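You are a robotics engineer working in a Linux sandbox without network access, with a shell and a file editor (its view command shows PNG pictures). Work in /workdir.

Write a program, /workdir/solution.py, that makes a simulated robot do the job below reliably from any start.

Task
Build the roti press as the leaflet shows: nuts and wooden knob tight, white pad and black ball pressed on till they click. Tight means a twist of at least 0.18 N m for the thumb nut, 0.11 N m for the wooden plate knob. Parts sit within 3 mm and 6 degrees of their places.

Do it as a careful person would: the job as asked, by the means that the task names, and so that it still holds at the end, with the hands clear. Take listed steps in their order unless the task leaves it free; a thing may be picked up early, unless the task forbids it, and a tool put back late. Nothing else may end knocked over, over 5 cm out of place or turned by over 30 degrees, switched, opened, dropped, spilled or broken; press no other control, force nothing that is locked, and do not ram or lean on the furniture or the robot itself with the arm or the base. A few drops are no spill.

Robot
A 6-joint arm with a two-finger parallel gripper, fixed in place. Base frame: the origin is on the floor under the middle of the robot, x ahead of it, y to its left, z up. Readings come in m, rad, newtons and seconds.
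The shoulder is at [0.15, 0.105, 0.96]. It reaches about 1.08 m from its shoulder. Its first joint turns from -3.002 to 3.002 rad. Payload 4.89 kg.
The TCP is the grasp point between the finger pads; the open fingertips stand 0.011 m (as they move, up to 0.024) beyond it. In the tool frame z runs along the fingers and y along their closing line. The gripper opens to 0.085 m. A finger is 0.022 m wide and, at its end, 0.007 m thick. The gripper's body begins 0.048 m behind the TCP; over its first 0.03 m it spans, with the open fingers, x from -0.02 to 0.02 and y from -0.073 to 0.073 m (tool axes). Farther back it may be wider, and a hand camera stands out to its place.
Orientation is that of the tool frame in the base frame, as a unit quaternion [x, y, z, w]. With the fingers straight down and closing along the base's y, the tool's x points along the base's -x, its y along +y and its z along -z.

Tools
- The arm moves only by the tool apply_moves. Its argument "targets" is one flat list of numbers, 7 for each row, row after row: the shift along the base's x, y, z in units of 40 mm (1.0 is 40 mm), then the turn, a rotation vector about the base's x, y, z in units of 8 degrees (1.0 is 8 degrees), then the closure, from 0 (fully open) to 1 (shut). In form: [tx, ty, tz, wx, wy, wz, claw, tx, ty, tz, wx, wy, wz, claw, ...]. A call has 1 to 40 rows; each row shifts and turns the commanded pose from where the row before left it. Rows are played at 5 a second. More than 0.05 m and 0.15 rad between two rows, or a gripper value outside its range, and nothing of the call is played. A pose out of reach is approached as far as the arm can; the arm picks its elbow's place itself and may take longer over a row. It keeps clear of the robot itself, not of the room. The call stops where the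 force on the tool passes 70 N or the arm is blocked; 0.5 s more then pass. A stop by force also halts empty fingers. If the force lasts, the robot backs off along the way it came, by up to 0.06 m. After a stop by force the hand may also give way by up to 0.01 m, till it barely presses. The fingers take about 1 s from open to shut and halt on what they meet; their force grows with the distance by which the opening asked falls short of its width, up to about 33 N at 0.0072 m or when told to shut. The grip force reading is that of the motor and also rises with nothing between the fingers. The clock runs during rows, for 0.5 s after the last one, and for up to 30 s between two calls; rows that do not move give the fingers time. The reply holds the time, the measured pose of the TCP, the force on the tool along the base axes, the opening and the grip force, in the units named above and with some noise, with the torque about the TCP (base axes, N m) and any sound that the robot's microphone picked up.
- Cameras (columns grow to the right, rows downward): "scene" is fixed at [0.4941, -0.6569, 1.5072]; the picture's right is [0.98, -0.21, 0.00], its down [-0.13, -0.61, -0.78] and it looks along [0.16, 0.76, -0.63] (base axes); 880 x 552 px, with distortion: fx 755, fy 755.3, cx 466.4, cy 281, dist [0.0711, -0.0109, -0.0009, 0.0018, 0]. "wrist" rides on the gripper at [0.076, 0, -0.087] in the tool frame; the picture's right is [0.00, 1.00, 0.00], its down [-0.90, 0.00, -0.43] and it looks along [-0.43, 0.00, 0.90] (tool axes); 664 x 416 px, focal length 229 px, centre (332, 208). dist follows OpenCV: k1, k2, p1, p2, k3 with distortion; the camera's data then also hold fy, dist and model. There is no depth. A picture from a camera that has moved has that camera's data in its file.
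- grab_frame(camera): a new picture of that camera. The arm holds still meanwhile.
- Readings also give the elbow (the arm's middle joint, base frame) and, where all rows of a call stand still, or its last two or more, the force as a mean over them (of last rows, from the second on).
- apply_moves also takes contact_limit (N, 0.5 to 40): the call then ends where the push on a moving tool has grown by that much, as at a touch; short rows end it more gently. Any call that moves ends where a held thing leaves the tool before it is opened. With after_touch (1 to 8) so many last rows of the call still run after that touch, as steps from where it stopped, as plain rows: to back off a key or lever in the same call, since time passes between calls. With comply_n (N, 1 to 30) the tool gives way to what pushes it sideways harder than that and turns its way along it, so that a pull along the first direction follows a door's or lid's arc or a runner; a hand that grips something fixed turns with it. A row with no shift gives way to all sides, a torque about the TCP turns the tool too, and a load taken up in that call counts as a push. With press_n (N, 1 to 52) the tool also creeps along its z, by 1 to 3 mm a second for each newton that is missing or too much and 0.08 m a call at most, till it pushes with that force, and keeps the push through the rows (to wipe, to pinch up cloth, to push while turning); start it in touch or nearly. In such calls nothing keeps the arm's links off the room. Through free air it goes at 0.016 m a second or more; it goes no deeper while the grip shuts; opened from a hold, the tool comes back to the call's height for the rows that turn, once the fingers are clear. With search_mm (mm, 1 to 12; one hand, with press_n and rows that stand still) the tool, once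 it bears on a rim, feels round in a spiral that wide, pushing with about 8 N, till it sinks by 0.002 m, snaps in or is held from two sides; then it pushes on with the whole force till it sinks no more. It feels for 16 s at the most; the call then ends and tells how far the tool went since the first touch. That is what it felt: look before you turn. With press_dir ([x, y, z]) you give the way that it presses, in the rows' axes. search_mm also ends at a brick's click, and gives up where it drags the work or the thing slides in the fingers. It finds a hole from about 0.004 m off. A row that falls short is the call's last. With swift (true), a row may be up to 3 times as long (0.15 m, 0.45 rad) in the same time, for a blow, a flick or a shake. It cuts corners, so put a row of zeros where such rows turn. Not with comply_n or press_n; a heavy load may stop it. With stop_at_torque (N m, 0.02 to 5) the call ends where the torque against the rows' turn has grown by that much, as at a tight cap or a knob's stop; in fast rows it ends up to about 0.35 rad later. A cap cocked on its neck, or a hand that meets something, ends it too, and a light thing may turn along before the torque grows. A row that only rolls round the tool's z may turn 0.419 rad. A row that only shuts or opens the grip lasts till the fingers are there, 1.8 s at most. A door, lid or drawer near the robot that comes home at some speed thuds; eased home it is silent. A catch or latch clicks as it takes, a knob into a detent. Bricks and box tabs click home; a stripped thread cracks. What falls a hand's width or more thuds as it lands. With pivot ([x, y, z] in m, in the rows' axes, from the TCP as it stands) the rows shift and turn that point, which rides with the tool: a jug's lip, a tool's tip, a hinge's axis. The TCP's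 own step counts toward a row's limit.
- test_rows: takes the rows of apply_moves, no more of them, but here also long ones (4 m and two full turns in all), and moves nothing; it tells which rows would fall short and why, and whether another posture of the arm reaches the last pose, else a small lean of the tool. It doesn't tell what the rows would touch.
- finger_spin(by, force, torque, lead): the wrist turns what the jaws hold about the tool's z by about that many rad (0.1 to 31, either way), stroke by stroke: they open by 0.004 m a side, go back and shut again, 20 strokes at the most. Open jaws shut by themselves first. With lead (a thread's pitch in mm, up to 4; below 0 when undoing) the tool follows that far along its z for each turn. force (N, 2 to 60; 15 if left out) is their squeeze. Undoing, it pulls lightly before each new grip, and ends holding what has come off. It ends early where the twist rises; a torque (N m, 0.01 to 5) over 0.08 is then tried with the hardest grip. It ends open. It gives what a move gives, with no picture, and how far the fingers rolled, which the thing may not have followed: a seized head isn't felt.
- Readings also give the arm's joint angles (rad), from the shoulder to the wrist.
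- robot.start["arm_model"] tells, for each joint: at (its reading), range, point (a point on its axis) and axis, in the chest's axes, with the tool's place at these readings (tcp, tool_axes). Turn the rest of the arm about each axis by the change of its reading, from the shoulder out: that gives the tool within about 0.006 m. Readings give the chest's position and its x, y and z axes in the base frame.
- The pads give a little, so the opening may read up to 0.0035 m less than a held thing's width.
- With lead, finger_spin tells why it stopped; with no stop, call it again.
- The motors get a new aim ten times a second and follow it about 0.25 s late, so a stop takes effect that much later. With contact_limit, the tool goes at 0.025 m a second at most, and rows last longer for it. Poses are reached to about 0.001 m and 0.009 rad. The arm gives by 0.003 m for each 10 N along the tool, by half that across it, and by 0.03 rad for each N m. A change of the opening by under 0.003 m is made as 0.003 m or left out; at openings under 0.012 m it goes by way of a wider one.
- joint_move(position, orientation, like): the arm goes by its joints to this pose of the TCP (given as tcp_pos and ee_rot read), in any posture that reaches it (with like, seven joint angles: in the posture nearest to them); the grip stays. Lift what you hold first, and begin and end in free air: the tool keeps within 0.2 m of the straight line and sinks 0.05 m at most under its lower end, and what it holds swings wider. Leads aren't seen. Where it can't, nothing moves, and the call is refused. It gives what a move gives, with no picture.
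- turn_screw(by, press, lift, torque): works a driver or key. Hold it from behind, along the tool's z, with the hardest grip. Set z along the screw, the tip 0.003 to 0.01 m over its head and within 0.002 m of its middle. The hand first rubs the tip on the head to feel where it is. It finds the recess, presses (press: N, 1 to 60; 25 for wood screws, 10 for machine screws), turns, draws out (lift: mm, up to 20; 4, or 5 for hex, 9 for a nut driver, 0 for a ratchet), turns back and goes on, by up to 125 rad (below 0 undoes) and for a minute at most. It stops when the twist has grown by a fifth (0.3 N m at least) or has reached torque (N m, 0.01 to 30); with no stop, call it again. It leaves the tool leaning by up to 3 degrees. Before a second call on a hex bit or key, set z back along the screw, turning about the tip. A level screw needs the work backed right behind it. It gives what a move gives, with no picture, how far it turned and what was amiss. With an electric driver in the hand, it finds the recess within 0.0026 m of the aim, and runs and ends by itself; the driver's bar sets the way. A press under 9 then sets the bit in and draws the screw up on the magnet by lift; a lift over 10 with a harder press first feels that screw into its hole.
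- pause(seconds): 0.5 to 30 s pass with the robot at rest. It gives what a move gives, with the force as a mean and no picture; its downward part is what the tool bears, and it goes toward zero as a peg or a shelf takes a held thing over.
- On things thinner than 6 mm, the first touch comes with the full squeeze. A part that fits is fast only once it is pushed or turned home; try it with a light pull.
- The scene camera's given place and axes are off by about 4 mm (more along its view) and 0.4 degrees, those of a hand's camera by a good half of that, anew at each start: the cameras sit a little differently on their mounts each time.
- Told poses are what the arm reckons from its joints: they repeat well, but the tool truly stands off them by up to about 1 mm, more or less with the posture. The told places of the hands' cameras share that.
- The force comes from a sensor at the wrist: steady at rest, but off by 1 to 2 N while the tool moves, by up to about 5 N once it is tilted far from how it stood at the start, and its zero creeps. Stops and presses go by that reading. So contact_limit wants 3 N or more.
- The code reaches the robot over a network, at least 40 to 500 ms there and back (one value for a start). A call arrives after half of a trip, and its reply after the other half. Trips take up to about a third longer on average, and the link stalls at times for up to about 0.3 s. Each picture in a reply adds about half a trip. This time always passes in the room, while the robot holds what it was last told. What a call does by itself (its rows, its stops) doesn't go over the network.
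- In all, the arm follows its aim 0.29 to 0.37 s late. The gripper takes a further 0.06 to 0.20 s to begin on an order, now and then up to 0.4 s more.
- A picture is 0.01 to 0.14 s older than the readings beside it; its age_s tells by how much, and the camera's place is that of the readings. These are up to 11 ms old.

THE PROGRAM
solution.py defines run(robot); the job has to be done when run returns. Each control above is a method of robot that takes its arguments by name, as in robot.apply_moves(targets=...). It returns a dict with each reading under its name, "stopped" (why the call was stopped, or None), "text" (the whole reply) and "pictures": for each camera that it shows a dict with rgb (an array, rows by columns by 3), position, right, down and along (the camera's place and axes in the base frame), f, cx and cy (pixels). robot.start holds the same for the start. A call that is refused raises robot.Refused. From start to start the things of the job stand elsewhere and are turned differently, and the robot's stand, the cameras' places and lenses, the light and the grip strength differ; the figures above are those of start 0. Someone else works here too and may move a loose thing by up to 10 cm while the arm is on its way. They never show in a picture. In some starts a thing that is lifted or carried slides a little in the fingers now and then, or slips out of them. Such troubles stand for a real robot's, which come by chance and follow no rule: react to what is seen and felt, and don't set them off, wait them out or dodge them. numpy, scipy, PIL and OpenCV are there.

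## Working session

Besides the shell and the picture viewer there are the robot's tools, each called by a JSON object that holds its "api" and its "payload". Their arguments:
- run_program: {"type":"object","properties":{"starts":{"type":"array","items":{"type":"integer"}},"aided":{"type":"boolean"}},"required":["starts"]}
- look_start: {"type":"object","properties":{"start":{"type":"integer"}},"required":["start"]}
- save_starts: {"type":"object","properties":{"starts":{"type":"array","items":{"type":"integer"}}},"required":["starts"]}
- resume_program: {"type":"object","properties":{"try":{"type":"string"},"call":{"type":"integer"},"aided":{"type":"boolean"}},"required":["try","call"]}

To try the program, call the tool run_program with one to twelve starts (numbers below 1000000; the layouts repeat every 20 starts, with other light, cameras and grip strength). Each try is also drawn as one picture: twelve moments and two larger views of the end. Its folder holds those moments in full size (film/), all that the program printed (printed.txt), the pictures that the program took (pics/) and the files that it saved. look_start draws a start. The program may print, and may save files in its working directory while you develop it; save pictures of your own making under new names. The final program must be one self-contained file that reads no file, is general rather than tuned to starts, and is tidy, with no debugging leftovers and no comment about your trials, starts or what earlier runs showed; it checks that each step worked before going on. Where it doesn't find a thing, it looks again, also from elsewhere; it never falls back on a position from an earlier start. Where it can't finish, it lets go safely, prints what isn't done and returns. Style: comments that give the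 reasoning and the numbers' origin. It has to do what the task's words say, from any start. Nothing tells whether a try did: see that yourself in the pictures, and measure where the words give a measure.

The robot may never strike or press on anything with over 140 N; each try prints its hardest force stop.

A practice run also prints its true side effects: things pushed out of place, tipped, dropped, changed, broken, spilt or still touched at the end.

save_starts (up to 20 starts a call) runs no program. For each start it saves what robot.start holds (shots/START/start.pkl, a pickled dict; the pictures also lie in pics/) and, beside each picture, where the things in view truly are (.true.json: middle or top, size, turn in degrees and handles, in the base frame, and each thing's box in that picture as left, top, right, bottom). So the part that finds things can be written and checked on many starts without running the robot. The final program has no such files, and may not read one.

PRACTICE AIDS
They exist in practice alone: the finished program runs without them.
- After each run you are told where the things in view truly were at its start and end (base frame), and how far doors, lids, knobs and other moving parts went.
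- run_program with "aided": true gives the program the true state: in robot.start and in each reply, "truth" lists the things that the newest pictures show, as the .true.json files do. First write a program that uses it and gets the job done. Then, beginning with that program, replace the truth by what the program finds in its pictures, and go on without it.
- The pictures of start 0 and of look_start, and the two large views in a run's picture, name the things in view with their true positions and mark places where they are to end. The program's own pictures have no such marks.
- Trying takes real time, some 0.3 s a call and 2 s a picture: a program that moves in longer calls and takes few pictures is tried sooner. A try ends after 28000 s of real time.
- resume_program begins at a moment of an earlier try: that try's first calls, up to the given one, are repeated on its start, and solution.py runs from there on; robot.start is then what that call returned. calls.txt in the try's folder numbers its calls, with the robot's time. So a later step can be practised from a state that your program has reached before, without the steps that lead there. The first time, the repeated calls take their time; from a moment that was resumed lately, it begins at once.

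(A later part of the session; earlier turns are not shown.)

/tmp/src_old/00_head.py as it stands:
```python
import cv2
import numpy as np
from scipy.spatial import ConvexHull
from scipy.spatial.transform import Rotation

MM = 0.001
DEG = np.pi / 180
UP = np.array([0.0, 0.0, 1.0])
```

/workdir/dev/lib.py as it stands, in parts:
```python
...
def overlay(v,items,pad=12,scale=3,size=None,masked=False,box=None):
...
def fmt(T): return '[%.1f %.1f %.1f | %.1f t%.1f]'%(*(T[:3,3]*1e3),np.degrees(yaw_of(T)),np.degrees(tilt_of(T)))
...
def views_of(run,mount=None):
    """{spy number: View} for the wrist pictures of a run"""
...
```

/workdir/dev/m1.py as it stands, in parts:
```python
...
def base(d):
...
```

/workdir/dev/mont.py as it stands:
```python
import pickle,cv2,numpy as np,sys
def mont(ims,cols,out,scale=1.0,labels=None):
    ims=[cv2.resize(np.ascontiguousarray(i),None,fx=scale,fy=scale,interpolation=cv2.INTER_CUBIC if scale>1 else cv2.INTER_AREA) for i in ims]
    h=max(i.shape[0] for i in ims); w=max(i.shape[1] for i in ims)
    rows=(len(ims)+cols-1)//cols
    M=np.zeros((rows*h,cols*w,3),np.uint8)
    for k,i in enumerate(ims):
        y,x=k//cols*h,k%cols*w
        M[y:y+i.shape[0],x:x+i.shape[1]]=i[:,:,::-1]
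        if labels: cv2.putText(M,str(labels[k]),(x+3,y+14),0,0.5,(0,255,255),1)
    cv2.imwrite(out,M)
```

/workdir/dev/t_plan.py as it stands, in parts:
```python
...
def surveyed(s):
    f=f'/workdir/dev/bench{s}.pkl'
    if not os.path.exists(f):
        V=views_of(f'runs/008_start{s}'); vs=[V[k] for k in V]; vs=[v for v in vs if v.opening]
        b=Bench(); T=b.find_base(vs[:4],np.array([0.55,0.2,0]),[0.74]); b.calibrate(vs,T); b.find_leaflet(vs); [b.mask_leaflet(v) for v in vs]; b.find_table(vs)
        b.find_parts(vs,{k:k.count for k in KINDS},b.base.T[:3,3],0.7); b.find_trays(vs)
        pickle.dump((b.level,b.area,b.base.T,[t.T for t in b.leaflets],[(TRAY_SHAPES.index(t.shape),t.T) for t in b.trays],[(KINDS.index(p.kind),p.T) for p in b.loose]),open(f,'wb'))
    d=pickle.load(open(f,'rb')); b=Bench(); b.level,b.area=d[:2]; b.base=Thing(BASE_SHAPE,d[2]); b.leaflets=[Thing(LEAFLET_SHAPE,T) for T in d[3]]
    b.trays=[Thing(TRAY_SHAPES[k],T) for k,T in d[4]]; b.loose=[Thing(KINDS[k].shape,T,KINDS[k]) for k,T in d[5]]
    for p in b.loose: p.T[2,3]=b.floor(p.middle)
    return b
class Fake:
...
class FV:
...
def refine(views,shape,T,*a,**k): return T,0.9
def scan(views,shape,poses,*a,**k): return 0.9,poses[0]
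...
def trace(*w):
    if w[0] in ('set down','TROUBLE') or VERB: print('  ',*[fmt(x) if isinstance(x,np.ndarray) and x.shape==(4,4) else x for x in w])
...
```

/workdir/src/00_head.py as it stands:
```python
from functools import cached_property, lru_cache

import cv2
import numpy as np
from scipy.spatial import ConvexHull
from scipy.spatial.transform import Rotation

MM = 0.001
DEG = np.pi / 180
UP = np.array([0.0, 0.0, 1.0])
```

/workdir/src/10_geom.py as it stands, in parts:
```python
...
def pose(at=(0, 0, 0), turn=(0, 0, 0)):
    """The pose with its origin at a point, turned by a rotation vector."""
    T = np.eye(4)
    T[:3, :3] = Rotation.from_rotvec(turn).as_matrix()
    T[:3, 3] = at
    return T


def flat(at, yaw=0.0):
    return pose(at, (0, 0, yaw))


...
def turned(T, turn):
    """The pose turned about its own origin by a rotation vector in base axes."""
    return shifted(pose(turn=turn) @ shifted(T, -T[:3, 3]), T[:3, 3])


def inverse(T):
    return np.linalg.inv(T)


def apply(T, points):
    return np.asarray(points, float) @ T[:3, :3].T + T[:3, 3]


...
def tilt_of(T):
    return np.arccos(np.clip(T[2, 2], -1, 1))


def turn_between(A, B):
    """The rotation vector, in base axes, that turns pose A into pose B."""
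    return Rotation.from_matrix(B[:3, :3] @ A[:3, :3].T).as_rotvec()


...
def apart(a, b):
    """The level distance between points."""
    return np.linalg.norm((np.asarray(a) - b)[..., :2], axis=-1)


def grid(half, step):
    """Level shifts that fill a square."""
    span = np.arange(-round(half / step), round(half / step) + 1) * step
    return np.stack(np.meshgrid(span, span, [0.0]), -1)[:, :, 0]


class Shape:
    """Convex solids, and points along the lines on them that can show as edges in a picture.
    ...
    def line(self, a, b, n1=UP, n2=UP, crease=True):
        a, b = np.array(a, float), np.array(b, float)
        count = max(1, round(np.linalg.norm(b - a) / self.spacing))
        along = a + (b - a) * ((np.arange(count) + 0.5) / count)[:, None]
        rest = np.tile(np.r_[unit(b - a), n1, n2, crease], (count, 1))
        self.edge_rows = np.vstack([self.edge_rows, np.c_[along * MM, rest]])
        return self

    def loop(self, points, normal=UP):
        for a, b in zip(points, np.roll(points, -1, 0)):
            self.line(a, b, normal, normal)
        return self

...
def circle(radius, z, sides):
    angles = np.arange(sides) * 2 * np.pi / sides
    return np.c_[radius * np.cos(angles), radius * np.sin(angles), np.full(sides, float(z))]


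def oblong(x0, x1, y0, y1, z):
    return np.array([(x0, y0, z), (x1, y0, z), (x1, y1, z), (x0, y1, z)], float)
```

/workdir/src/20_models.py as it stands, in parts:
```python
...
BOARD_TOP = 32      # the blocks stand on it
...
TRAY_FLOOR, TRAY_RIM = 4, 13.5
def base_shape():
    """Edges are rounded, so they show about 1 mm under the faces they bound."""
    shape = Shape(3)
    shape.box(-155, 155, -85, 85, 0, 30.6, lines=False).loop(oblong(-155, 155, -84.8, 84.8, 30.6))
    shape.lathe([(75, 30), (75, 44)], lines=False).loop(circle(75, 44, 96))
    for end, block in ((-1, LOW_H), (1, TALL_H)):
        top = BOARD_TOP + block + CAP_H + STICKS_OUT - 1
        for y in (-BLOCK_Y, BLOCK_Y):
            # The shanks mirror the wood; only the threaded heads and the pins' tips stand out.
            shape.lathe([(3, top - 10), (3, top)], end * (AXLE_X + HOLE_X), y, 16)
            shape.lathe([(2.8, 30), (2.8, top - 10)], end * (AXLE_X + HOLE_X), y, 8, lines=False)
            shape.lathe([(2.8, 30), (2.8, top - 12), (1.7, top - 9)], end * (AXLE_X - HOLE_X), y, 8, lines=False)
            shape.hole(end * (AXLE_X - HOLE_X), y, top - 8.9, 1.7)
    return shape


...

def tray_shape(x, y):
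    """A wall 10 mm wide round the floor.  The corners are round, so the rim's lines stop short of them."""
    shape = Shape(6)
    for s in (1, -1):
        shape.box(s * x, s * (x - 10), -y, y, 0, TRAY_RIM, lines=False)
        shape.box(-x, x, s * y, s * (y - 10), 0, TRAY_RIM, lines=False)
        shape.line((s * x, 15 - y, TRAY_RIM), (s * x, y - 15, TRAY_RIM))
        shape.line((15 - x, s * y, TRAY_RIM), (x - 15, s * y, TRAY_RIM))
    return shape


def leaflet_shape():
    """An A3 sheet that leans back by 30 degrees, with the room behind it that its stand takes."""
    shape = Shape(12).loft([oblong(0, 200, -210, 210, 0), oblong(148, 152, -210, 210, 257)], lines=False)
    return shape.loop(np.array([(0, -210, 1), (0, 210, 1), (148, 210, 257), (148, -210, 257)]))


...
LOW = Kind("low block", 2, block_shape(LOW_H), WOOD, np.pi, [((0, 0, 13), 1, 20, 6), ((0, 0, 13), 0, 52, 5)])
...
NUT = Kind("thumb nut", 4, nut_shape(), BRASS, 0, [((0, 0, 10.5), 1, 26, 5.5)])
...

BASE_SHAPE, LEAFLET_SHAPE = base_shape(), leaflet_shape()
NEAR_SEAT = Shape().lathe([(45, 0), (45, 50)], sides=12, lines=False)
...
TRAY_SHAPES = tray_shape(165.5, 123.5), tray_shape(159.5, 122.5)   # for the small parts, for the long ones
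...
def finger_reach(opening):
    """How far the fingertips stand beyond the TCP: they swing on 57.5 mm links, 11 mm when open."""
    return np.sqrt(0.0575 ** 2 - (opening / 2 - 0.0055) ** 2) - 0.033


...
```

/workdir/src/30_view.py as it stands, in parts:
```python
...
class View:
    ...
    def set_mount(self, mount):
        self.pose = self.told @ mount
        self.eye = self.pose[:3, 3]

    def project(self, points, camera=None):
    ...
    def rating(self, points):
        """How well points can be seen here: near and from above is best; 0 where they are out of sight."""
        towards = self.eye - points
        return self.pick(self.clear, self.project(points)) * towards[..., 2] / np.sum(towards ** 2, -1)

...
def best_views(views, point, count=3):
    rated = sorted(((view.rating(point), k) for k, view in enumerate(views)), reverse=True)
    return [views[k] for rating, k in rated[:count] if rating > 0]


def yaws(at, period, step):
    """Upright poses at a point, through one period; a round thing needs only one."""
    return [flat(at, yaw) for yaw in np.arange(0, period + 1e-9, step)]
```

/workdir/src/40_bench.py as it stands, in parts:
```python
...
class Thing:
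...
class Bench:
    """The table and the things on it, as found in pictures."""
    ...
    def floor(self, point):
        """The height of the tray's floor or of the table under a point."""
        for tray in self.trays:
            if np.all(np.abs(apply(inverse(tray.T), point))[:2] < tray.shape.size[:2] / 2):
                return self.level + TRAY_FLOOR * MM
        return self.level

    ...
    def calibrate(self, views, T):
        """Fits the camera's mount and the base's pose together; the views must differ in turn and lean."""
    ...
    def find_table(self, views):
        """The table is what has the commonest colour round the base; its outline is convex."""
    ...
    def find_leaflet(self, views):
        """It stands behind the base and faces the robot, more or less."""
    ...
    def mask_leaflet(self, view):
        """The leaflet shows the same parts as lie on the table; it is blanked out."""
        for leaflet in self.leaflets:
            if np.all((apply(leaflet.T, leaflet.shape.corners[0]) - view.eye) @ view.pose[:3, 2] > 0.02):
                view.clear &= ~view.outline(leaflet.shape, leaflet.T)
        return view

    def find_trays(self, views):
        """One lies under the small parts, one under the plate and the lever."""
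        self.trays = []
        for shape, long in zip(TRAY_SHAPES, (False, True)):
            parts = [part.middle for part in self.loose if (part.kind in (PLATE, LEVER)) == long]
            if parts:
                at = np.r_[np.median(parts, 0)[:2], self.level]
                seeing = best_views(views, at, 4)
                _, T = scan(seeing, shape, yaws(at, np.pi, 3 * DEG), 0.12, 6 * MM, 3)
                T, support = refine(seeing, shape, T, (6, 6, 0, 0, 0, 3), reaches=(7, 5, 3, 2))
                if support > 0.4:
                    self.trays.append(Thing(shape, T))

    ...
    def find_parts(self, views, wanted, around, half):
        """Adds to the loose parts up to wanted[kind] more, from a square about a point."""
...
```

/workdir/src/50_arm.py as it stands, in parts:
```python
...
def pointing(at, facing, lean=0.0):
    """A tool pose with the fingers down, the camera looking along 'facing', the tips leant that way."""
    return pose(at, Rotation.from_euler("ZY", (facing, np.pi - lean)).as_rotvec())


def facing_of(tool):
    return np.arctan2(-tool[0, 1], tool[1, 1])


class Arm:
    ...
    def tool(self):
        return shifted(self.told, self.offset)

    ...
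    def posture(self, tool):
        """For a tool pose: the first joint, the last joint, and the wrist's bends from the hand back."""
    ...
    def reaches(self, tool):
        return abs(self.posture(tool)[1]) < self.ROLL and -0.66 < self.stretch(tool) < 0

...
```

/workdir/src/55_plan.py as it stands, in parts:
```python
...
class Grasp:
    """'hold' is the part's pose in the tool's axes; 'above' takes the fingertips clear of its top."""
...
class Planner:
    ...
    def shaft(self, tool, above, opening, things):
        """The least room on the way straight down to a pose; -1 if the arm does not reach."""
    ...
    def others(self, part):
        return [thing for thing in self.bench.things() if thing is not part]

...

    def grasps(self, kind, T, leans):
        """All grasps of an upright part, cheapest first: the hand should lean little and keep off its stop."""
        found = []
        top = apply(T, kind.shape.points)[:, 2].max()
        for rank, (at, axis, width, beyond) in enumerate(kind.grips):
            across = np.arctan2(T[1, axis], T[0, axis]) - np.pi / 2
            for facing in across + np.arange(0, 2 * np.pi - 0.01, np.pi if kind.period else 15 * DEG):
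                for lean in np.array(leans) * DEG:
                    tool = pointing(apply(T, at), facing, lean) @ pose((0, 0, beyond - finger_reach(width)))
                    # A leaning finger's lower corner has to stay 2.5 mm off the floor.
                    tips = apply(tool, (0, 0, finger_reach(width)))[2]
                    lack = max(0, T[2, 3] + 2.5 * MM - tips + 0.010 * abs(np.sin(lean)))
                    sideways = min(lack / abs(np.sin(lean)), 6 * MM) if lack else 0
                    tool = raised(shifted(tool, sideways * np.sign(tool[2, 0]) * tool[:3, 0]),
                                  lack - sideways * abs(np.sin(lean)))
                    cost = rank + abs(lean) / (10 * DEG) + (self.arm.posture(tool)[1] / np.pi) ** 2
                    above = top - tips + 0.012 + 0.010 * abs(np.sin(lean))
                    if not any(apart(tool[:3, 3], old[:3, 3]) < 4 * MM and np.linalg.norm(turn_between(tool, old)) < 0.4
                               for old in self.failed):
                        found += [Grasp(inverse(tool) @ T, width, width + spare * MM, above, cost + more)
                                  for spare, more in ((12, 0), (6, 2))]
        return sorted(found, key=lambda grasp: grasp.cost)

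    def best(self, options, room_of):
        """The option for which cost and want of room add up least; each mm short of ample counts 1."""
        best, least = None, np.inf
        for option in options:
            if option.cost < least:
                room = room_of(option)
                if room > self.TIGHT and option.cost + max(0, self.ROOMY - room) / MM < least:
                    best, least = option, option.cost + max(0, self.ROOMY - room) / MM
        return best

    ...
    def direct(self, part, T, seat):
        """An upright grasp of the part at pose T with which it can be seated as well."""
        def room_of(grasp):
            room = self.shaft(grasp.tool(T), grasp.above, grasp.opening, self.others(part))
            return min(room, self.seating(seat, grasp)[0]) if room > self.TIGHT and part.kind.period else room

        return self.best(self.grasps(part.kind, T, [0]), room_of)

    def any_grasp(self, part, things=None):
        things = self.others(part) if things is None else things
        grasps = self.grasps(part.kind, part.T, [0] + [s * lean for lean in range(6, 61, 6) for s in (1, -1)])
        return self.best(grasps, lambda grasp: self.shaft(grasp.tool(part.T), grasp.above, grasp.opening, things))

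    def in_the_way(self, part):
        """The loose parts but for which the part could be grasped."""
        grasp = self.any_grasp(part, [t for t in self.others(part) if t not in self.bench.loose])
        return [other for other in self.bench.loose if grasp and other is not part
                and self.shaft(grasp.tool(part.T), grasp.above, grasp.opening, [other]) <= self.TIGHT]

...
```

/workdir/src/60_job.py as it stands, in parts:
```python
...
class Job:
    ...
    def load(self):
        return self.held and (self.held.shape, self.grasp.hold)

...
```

```bash
cd /workdir && cat > dev/held.py <<'EOF'
exec(open('/workdir/dev/lib.py').read())
for run in sys.argv[1:]:
    m=json.load(open(run+'/meta.json')); tr=open(run+'/trace.txt').read().split('\n')
    tag={}
    for i,l in enumerate(tr):
        if 'grab_frame' in l: tag[l.split()[0][1:]]=tr[i+1].split()[0] if tr[i+1].startswith(' ') else ''
    prev=None; print(run)
    for n,d in m.items():
        if tag.get(n) not in ('gripped','in') or not d['truth']: continue
        T=pose(d['tcp'],Rotation.from_quat(d['q']).as_rotvec())
        c=[(np.linalg.norm(apply(inverse(T),t['centre'])-[0,0,0.022]),t) for t in d['truth'] if 'base' not in t['name']]
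        dist,t=min(c,key=lambda c:c[0])
        if dist>0.06: continue
        p=apply(inverse(T),t['centre'])*1e3; yaw=(t['yaw']-np.degrees(facing_of(T))+45)%90-45
        cur=np.r_[p,yaw,t['tilt']]
        if tag[n]=='gripped': prev=cur
        elif prev is not None and (np.abs(cur-prev)[:3].max()>1.3 or cur[4]>0): print('  ',n,t['name'],prev,'->',cur)
EOF
python3 dev/held.py runs/009_start*
```

```text
runs/009_start0
   134 thumb nut [  1.     0.43  20.5  -29.71   0.  ] -> [  0.71   0.09  20.7  -29.56   1.  ]
   331 press lever [28.98  0.67 13.02 -0.3   0.  ] -> [28.26 -0.11 12.92 -0.11  1.  ]
   359 bearing cap [ 0.29 -0.41 17.9   0.44  0.  ] -> [ 0.14 -0.19 17.4  -0.19  1.  ]
runs/009_start1
   55 low bearing block [ 1.04  0.49 18.2   0.16  0.  ] -> [-0.14 -0.28 20.3   0.54  0.  ]
   62 low bearing block [ 1.04  0.49 18.2   0.16  0.  ] -> [ 0.16 -0.55 20.5  -0.33  0.  ]
   87 upper press plate [ 8.89  0.06 21.44 -0.1   0.  ] -> [ 9.65  0.63 20.46  0.    1.  ]
   106 bearing cap [ 0.81 -0.64 17.9  -0.49  0.  ] -> [-0.03  0.2  17.5   0.18  1.  ]
   138 thumb nut [-0.73 -0.42 21.3  18.95  1.  ] -> [-0.12 -0.78 21.4  19.3   1.  ]
   182 thumb nut [ -0.2   -0.5   20.9  -30.07   0.  ] -> [ -0.14  -0.13  21.8  -30.13   1.  ]
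   294 tall bearing block [-0.01 -0.22 30.    0.51  0.  ] -> [-0.47 -0.97 35.8   0.25  0.  ]
   314 tall bearing block [-0.41  0.73 29.7  -0.08  0.  ] -> [ 0.53 -0.54 30.4  -0.02  1.  ]
runs/009_start2
   69 upper press plate [ 8.38 -0.22 21.31 -0.45  0.  ] -> [ 8.1  -0.07 21.2  -0.26  1.  ]
   253 pressure pad [ 0.22  0.57 21.   -0.23  0.  ] -> [ 0.8  -0.01 20.5  -0.01  1.  ]
   325 bearing cap [ 0.2   0.26 17.4  -0.2   0.  ] -> [-0.57 -0.23 18.   -0.2   1.  ]
   409 thumb nut [ 0.29  0.21 20.3   0.18  1.  ] -> [ 0.06 -0.02 21.1  -0.75  1.  ]
runs/009_start6
   39 low bearing block [ 0.18  0.45 20.2   0.16  0.  ] -> [ 0.35  0.29 23.4  -0.23  0.  ]
   59 low bearing block [ 0.27  0.49 20.5  -0.27  0.  ] -> [-0.17  0.13 22.9   0.41  0.  ]
   66 low bearing block [ 0.27  0.49 20.5  -0.27  0.  ] -> [-0.02  1.1  22.8   0.62  0.  ]
   128 bearing cap [-1.48  0.06 17.09  0.06  0.  ] -> [-0.93  0.97 16.81 -0.08  1.  ]
   143 thumb nut [ -1.35   1.41  21.1  -29.6    0.  ] -> [ -1.87   0.99  22.   -29.28   1.  ]
   278 pressure pad [ -0.3    0.92  19.1  -44.77   0.  ] -> [  0.22   0.11  20.2  -44.85   1.  ]
   392 bearing cap [-0.72  0.36 16.7  -0.18  0.  ] -> [-0.73  0.79 17.6   0.18  1.  ]
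   407 thumb nut [-1.57  0.99 24.69 44.97  0.  ] -> [-0.14  0.89 24.2  44.93  0.  ]
```

```bash
cd /workdir && cat >> dev/lib.py <<'EOF'
def offline_survey(run,parts=True):
    """redoes the survey's perception from a run's pictures"""
    V=views_of(run); tr=open(run+'/trace.txt').read().split('stock')[0]
    ns=[int(l.split()[0][1:]) for l in tr.split('\n') if 'grab_frame' in l]
    vs=[V[n] for n in ns]; fan,close,outer=vs[:4],vs[4:8],vs[8:]
    b=Bench(); base=[float(x) for x in tr.split(' base [')[1].split(' t0')[0].replace('|','').split()]
    M,q=b.calibrate(close+fan,flat(np.array(base[:3])*MM,base[3]*DEG))
    for v in outer: v.set_mount(M)
    b.find_leaflet(fan); views=[b.mask_leaflet(v) for v in fan+outer]; b.find_table(views)
    if parts: b.find_parts(views,{k:k.count for k in KINDS},b.base.T[:3,3],0.8); b.find_trays(views)
    return b,views,M
EOF
cat > dev/t_tray.py <<'EOF'
exec(open('/workdir/dev/lib.py').read())
ims=[]
for run in sys.argv[1:]:
    b,vs,M=offline_survey(run)
    t=b.trays[0]; seeing=best_views(vs,t.middle,4)
    # free size
    def sc(x): return [(v,v.pose,tray_shape(165.5+x[3]*1e3,123.5+x[4]*1e3),t.T@flat((x[0],x[1],0),x[2]),()) for v in seeing]
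    P=apply(t.T,grid(0.2,0.0008)+[0,0,0.0135])[60:-60]; R=np.array([v.rating(P) for v in vs]); im=np.zeros(P.shape,np.uint8)
    for k,v in enumerate(vs):
        m=(R.argmax(0)==k)&(R[k]>0); im[m]=cv2.remap(v.rgb,v.project(P).astype(np.float32),None,cv2.INTER_LINEAR)[m]
    c=np.array(im.shape[1::-1])//2; h=(np.array([165.5,123.5])/0.8).astype(int)
    for a in range(-h[0],h[0],6): im[c[1]-h[1],c[0]+a]=im[c[1]+h[1],c[0]+a]=(0,255,0)
    for a in range(-h[1],h[1],6): im[c[1]+a,c[0]-h[0]]=im[c[1]+a,c[0]+h[0]]=(0,255,0)
    ims.append(im); print(run,fmt(t.T),fmt(b.trays[1].T))
mont(ims,2,'v/m.png',1.25)
EOF
python3 dev/t_tray.py runs/009_start*
```

```text
runs/009_start0 [832.2 6.4 738.8 | 46.1 t0.0] [371.7 451.5 738.8 | 44.2 t0.0]
runs/009_start1 [726.9 -30.5 738.8 | 45.1 t0.0] [262.1 427.7 738.8 | 31.8 t0.0]
runs/009_start2 [761.8 -63.8 738.8 | 45.3 t0.0] [319.2 367.3 738.8 | 42.5 t0.0]
runs/009_start6 [760.9 5.1 738.4 | 45.3 t0.0] [300.0 464.3 738.4 | 48.2 t0.0]
```

View /workdir/v/m.png

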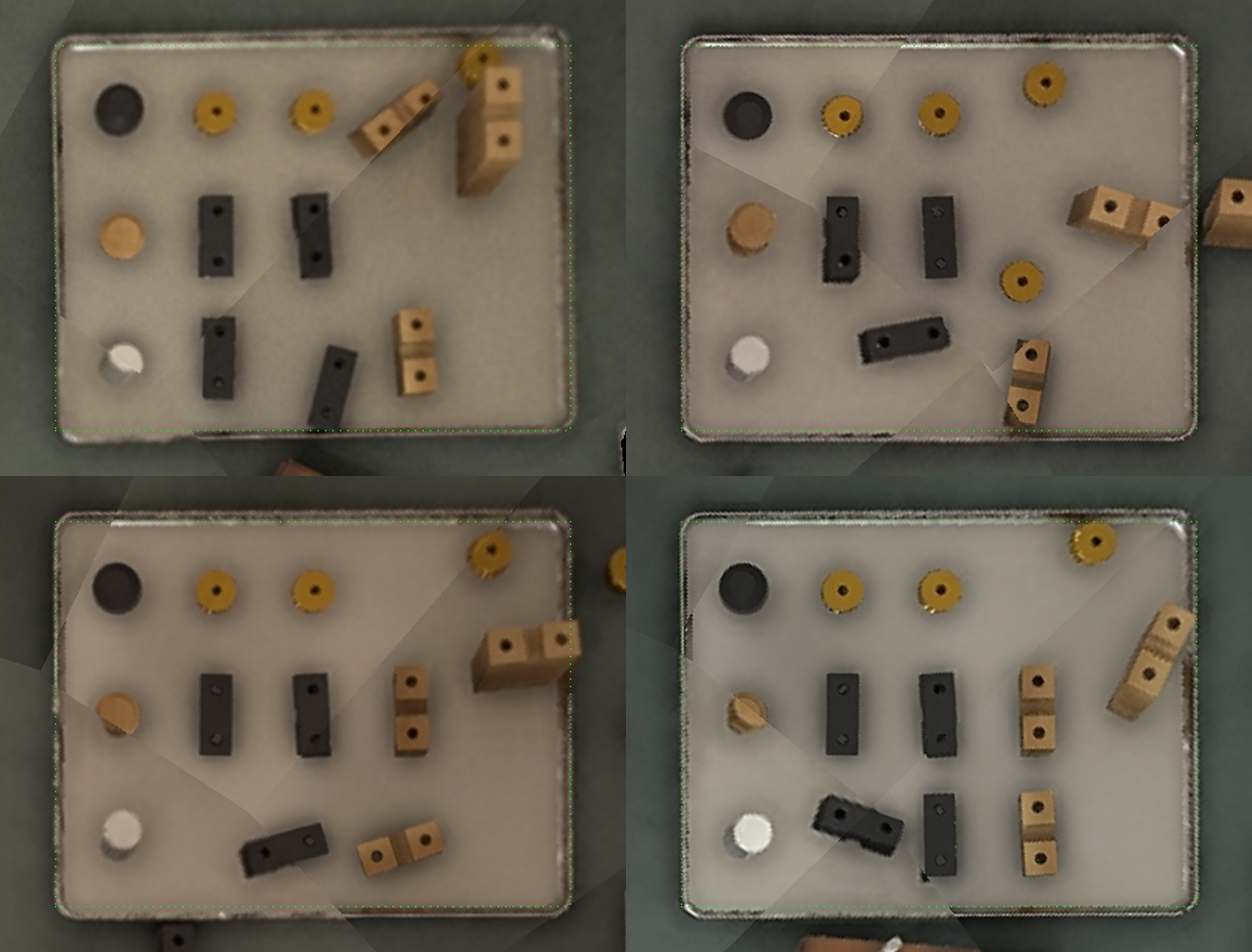

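```bash
cd /workdir && cat > dev/t_tray.py <<'EOF'
exec(open('/workdir/dev/lib.py').read())
ims=[]
for run in sys.argv[1:]:
  b,vs,M=offline_survey(run)
  for t in b.trays:
    P=apply(t.T,grid(0.2,0.0005)+[0,0,0.0145]); R=np.array([v.rating(P) for v in vs]); im=np.zeros(P.shape,np.uint8)
    for k,v in enumerate(vs):
        m=(R.argmax(0)==k)&(R[k]>0); im[m]=cv2.remap(v.rgb,v.project(P).astype(np.float32),None,cv2.INTER_LINEAR)[m]
    g=im.astype(float); out=[]
    for ax,(lo,hi) in ((0,(150,185)),(1,(110,145))):
        for s in (1,-1):
            idx=400+s*np.arange(2*lo,2*hi); e=[]
            for c in (-150,-75,0,75,150):
                pr=np.median(g[400+c-25:400+c+25,idx],0) if ax==0 else np.median(g[idx,400+c-25:400+c+25],1)
                d=np.linalg.norm(pr-pr[-3],axis=1); k=np.nonzero(d>max(12,0.25*d.max()))[0]; e.append(lo+k.max()/2 if len(k) else 0)
            out.append(np.median(e))
    print(run,out,(out[0]+out[1])/2,(out[2]+out[3])/2)
    if t is b.trays[1] and len(ims)<2: ims.append(im[100:-100,20:-20])
mont(ims,2,'v/m.png',0.8)
EOF
python3 dev/t_tray.py runs/009_start*
```

```text
runs/009_start0 [np.float64(165.0), np.float64(169.5), np.float64(128.5), np.float64(132.5)] 167.25 130.5
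runs/009_start0 [np.float64(167.5), np.float64(167.5), np.float64(137.5), np.float64(122.5)] 167.5 130.0
runs/009_start1 [np.float64(172.0), np.float64(172.5), np.float64(133.5), np.float64(129.5)] 172.25 131.5
runs/009_start1 [np.float64(165.0), np.float64(165.0), np.float64(135.0), np.float64(131.5)] 165.0 133.25
runs/009_start2 [np.float64(169.0), np.float64(171.0), np.float64(134.5), np.float64(129.5)] 170.0 132.0
runs/009_start2 [np.float64(167.0), np.float64(165.0), np.float64(131.0), np.float64(128.0)] 166.0 129.5
runs/009_start6 [np.float64(169.5), np.float64(169.0), np.float64(130.5), np.float64(129.5)] 169.25 130.0
runs/009_start6 [np.float64(171.0), np.float64(166.5), np.float64(133.0), np.float64(132.5)] 168.75 132.75
```

View /workdir/v/m.png

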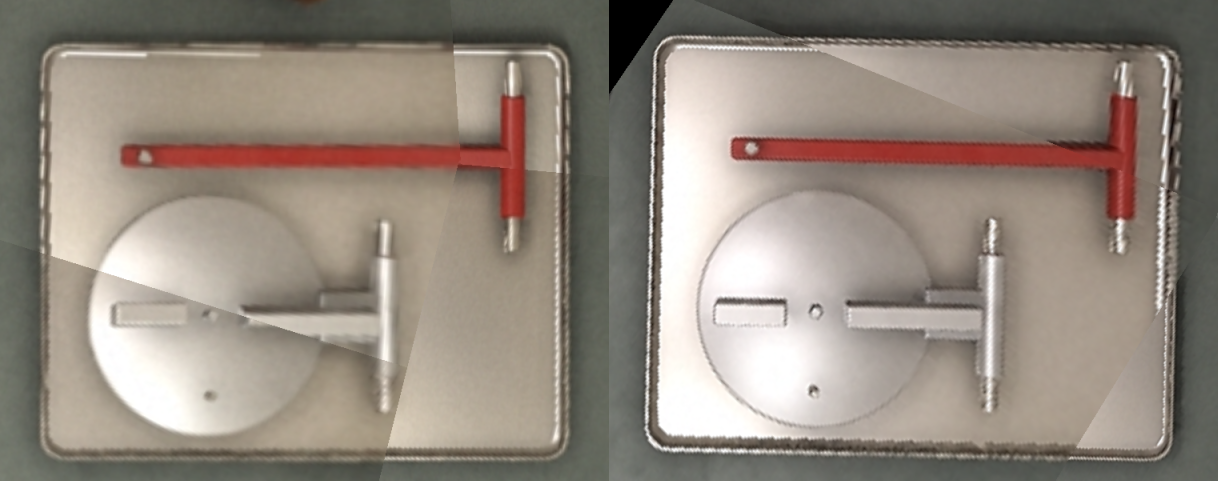

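```bash
cd /workdir && cat > dev/t_ball.py <<'EOF'
exec(open('/workdir/dev/lib.py').read())
run='runs/009_start6'
b,vs,M=offline_survey(run,False); V=views_of(run,M)
B=flat((0.526,0.2077,0.7384),-39.1*DEG); L=B@flat((0.0009,-0.0002,0.073),0.1*DEG)
v=V[506]; peg=apply(L,(BALL_X*MM,0,0.02)); c=v.project(peg).astype(int)
ims=[overlay(v,[(LEVER.shape,L)],box=(c[0]-45,c[1]-35,c[0]+45,c[1]+35),scale=6)]
H=pose((-0.00029,0.00005,0.03823),(0,np.pi,0))
for n in (503,506):
    v=V[n]; ims.append(overlay(v,[(BALL.shape,v.tool@H)],box=(287,205,377,275+10),scale=6,masked=True))
v=V[515]; T=L@pose((BALL_X*MM,0,0.015)); c=v.project(apply(T,(0,0,0.02))).astype(int)
ims.append(overlay(v,[(BALL.shape,T),(LEVER.shape,L)],box=(c[0]-45,c[1]-35,c[0]+45,c[1]+35),scale=6))
mont(ims,2,'v/m.png')
EOF
python3 dev/t_ball.py
```

```text
(no output)
```

View /workdir/v/m.png

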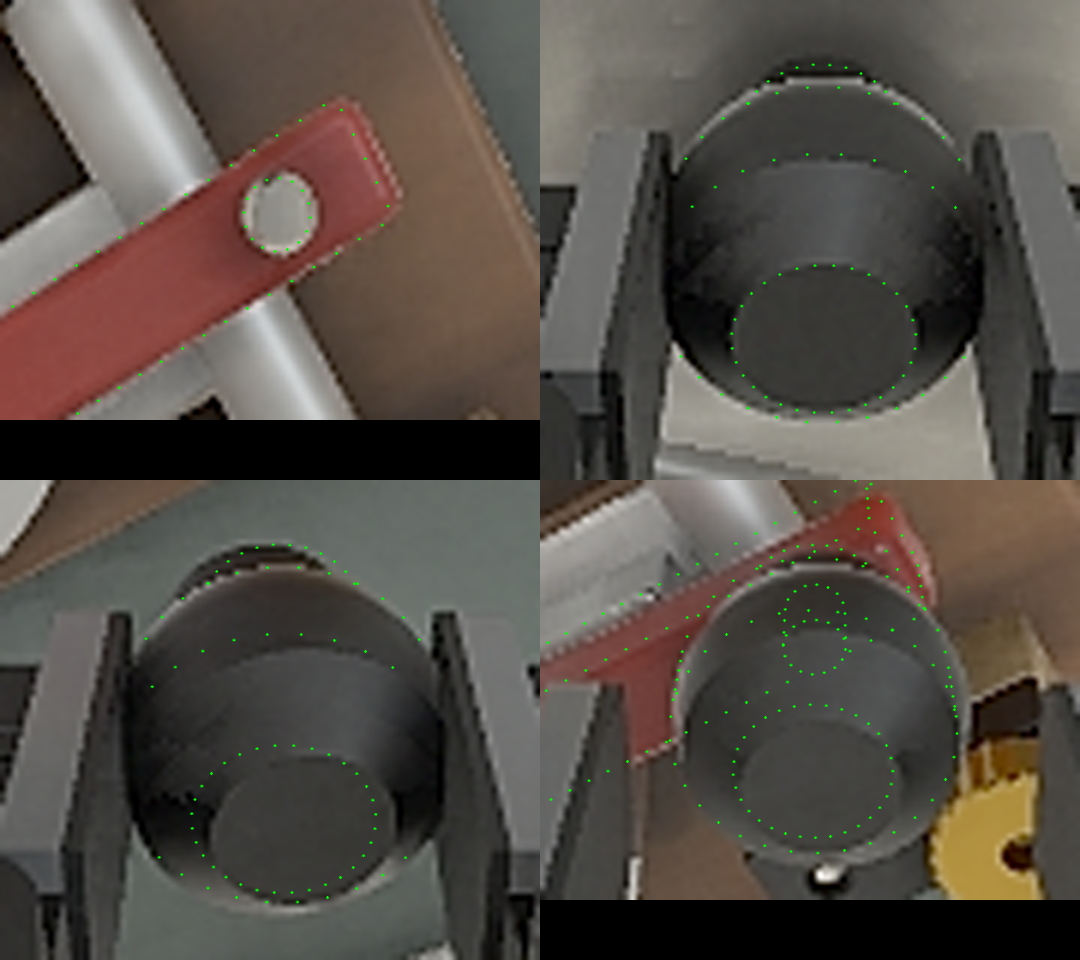

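```bash
cd /workdir && cp -r src /workdir/dev/src_v1 && python3 - <<'EOF'
import re
def sub(f,a,b,n=1):
    s=open(f).read(); assert s.count(a)>=1,(f,a); open(f,'w').write(s.replace(a,b) if n==0 else s.replace(a,b,n))
f='src/20_models.py'
sub(f,'''    """Edges are rounded, so they show about 1 mm under the faces they bound."""''','''    """Edges are rounded and tips are domed, so they show about 2 mm under the faces they bound."""''')
sub(f,'''0, 30.6, lines=False).loop(oblong(-155, 155, -84.8, 84.8, 30.6))''','''0, BOARD_TOP, lines=False).loop(oblong(-155, 155, -84.8, 84.8, 29.5))''')
sub(f,'''[(75, 30), (75, 44)], lines=False).loop(circle(75, 44, 96))''','''[(75, 30), (75, 44)], lines=False).loop(circle(75, 42.9, 96))''')
sub(f,'''STICKS_OUT - 1
''','''STICKS_OUT - 2
''')
s=open(f).read()
a=s.index('def tray_shape'); b=s.index('def leaflet_shape')
s=s[:a]+'''def tray_shape(x=165.5, y=130):
    """A rolled rim round the floor.  The corners are round, so the rim's two lines stop short of them."""
    shape = Shape(6)
    for s in (1, -1):
        shape.box(s * x, s * (x - 9), -y, y, 0, TRAY_RIM, lines=False)
        shape.box(-x, x, s * y, s * (y - 9), 0, TRAY_RIM, lines=False)
        for inset in (0, 6):
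            shape.line((s * (x - inset), 15 - y, TRAY_RIM), (s * (x - inset), y - 15, TRAY_RIM))
            shape.line((15 - x, s * (y - inset), TRAY_RIM), (x - 15, s * (y - inset), TRAY_RIM))
    return shape


'''+s[b:]
s=s.replace('BASE_SHAPE, LEAFLET_SHAPE = base_shape(), leaflet_shape()','BASE_SHAPE, LEAFLET_SHAPE, TRAY_SHAPE = base_shape(), leaflet_shape(), tray_shape()')
s=re.sub(r'TRAY_SHAPES = .*\n','',s)
open(f,'w').write(s)
f='src/40_bench.py'
sub(f,'for shape, long in zip(TRAY_SHAPES, (False, True)):','for long in (False, True):')
sub(f,'''_, T = scan(seeing, shape, yaws(at, np.pi, 3 * DEG), 0.12, 6 * MM, 3)
                T, support = refine(seeing, shape, T, (6, 6, 0, 0, 0, 3), reaches=(7, 5, 3, 2))
                if support > 0.4:
                    self.trays.append(Thing(shape, T))''','''_, T = scan(seeing, TRAY_SHAPE, yaws(at, np.pi, 3 * DEG), 0.12, 6 * MM, 3)
                _, T = scan(seeing, TRAY_SHAPE, [turned(T, t * DEG * UP) for t in range(-3, 4)], 0.01, 1.5 * MM)
                T, support = refine(seeing, TRAY_SHAPE, T, (2, 2, 0, 0, 0, 1), reaches=(2, 1.5, 1.5))
                if support > 0.3:
                    self.trays.append(Thing(TRAY_SHAPE, T))
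                    self.trays[-1].score = support''')
sub('src/00_head.py','from functools import cached_property, lru_cache\n','from functools import cached_property, lru_cache\nfrom itertools import product\n')
f='src/55_plan.py'
s=open(f).read()
a=s.index('    def grasps(self'); b=s.index('    def best(self')
s=s[:a]+'''    def grasps(self, kind, T, leans=(0,), skews=(0,), asides=(0,), lifts=(0,)):
        """Grasps of an upright part, cheapest first.

        The plain grasp costs least.  It may be varied: the hand leant and skewed (degrees), the fingers
        set aside along their width, and lifted for a shallower hold (mm).
        """
        found = []
        top = apply(T, kind.shape.points)[:, 2].max()
        turns = np.arange(0, 2 * np.pi - 0.01, np.pi if kind.period else 15 * DEG)
        for (rank, (at, axis, width, beyond)), turn, lean, skew, aside, lift in product(
                enumerate(kind.grips), turns, leans, skews if kind.period else (0,), asides, lifts):
            facing = np.arctan2(T[1, axis], T[0, axis]) - np.pi / 2 + turn + skew * DEG
            tips = apply(T, at) + (lift * MM - beyond) * UP
            tool = pointing(tips, facing, lean * DEG) @ pose((aside * MM, 0, -finger_reach(width)))
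            # A leaning finger's lower corner has to stay 2.5 mm off the floor.
            lowest = apply(tool, [(x, 0, finger_reach(width)) for x in (-0.01, 0.01)])[:, 2].min()
            tried = any(apart(tool[:3, 3], old[:3, 3]) < 4 * MM and tool[2, 3] < old[2, 3] + 2 * MM
                        and np.linalg.norm(turn_between(tool, old)) < 0.4 for old in self.failed)
            if lowest > T[2, 3] + 2.5 * MM and not tried and self.arm.reaches(tool):
                cost = (rank + abs(lean) / 10 + abs(skew) / 5 + abs(aside) / 6 + lift / 2
                        + (self.arm.posture(tool)[1] / np.pi) ** 2)
                found += [Grasp(inverse(tool) @ T, width, width + spare * MM, top - lowest + 0.012, cost + more)
                          for spare, more in ((12, 0), (6, 2))]
        return sorted(found, key=lambda grasp: grasp.cost)

'''+s[b:]
s=s.replace('self.grasps(part.kind, T, [0])','self.grasps(part.kind, T, lifts=(0, 3))')
s=s.replace('''        grasps = self.grasps(part.kind, part.T, [0] + [s * lean for lean in range(6, 61, 6) for s in (1, -1)])
''','''        grasps = self.grasps(part.kind, part.T, range(-60, 61, 6), (0, 8, -8, 16, -16), (0, 6, -6), (0, 3, 6.5))
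''')
open(f,'w').write(s)
EOF
sed -i 's/\[(TRAY_SHAPES.index(t.shape),t.T) for t in b.trays\]/[t.T for t in b.trays]/; s/\[Thing(TRAY_SHAPES\[k\],T) for k,T in d\[4\]\]/[Thing(TRAY_SHAPE,T) for T in d[4]]/' dev/t_plan.py; rm dev/bench*.pkl
cat > dev/t_far.py <<'EOF'
exec(open('/workdir/dev/t_plan.py').read().split('class FV')[0])
for s,kind in ((3,NUT),(5,LOW),(0,NUT)):
    r=Fake(pickle.load(open(f'/workdir/shots/{s}/start.pkl','rb'))); j=Job(r); r.job=j; j.bench=j.plan.bench=b=surveyed(s)
    print(s,'level',b.level,[fmt(t.T) for t in b.trays+b.leaflets])
    for p in b.loose:
      if p.kind is kind and apart(p.middle,Arm.SHOULDER)>0.88:
        t=time.time(); g=j.plan.any_grasp(p)
        if g:
            T=g.tool(p.T); print('  ',fmt(p.T),'lean %.0f face %.0f w%.0f/%.0f cost %.1f room %.1f'%(np.degrees(np.pi-tilt_of(T)),np.degrees(facing_of(T)),g.width*1e3,g.opening*1e3,g.cost,1e3*j.plan.shaft(T,g.above,g.opening,j.plan.others(p))),g.hold[:3,3]*1e3,'%.1fs'%(time.time()-t))
        else: print('  ',fmt(p.T),None,[o.kind.name for o in j.plan.in_the_way(p)],'%.1fs'%(time.time()-t))
EOF
python3 dev/t_far.py
```

```text
3 level 0.739401525454483 ['[831.6 77.1 739.4 | 44.0 t0.0]', '[367.3 551.0 739.4 | 35.2 t0.0]', '[758.8 451.3 739.4 | 44.5 t0.0]']
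   [997.4 123.4 743.4 | 0.0 t0.0] lean 12 face -45 w26/38 cost 2.8 room 4.1 [ 1.66  0.   31.83] 1.6s
   [975.9 79.6 743.4 | 0.0 t0.0] lean 0 face -75 w26/38 cost 1.2 room 4.6 [-6.   -0.   29.01] 1.1s
5 level 0.7394286890717027 ['[860.4 43.5 739.4 | 42.0 t0.0]', '[428.7 486.5 739.4 | 43.8 t0.0]', '[782.6 431.1 739.4 | 44.6 t0.0]']
   [1083.5 287.4 739.4 | 99.1 t0.0] lean 42 face -155 w52/64 cost 11.7 room 3.6 [-13.36   0.    28.9 ] 1.0s
0 level 0.7395243266600374 ['[832.4 7.7 739.5 | 45.2 t0.0]', '[370.1 453.7 739.5 | 44.8 t0.0]', '[747.2 389.1 739.5 | 42.1 t0.0]']
   [1093.6 104.5 739.5 | 0.0 t0.0] lean 30 face -0 w26/38 cost 4.5 room 8.5 [ 4.    0.   30.94] 0.7s
   [988.0 6.8 743.5 | 0.0 t0.0] lean 6 face -45 w26/38 cost 3.9 room 4.0 [ 1.2   0.   35.45] 2.6s
```

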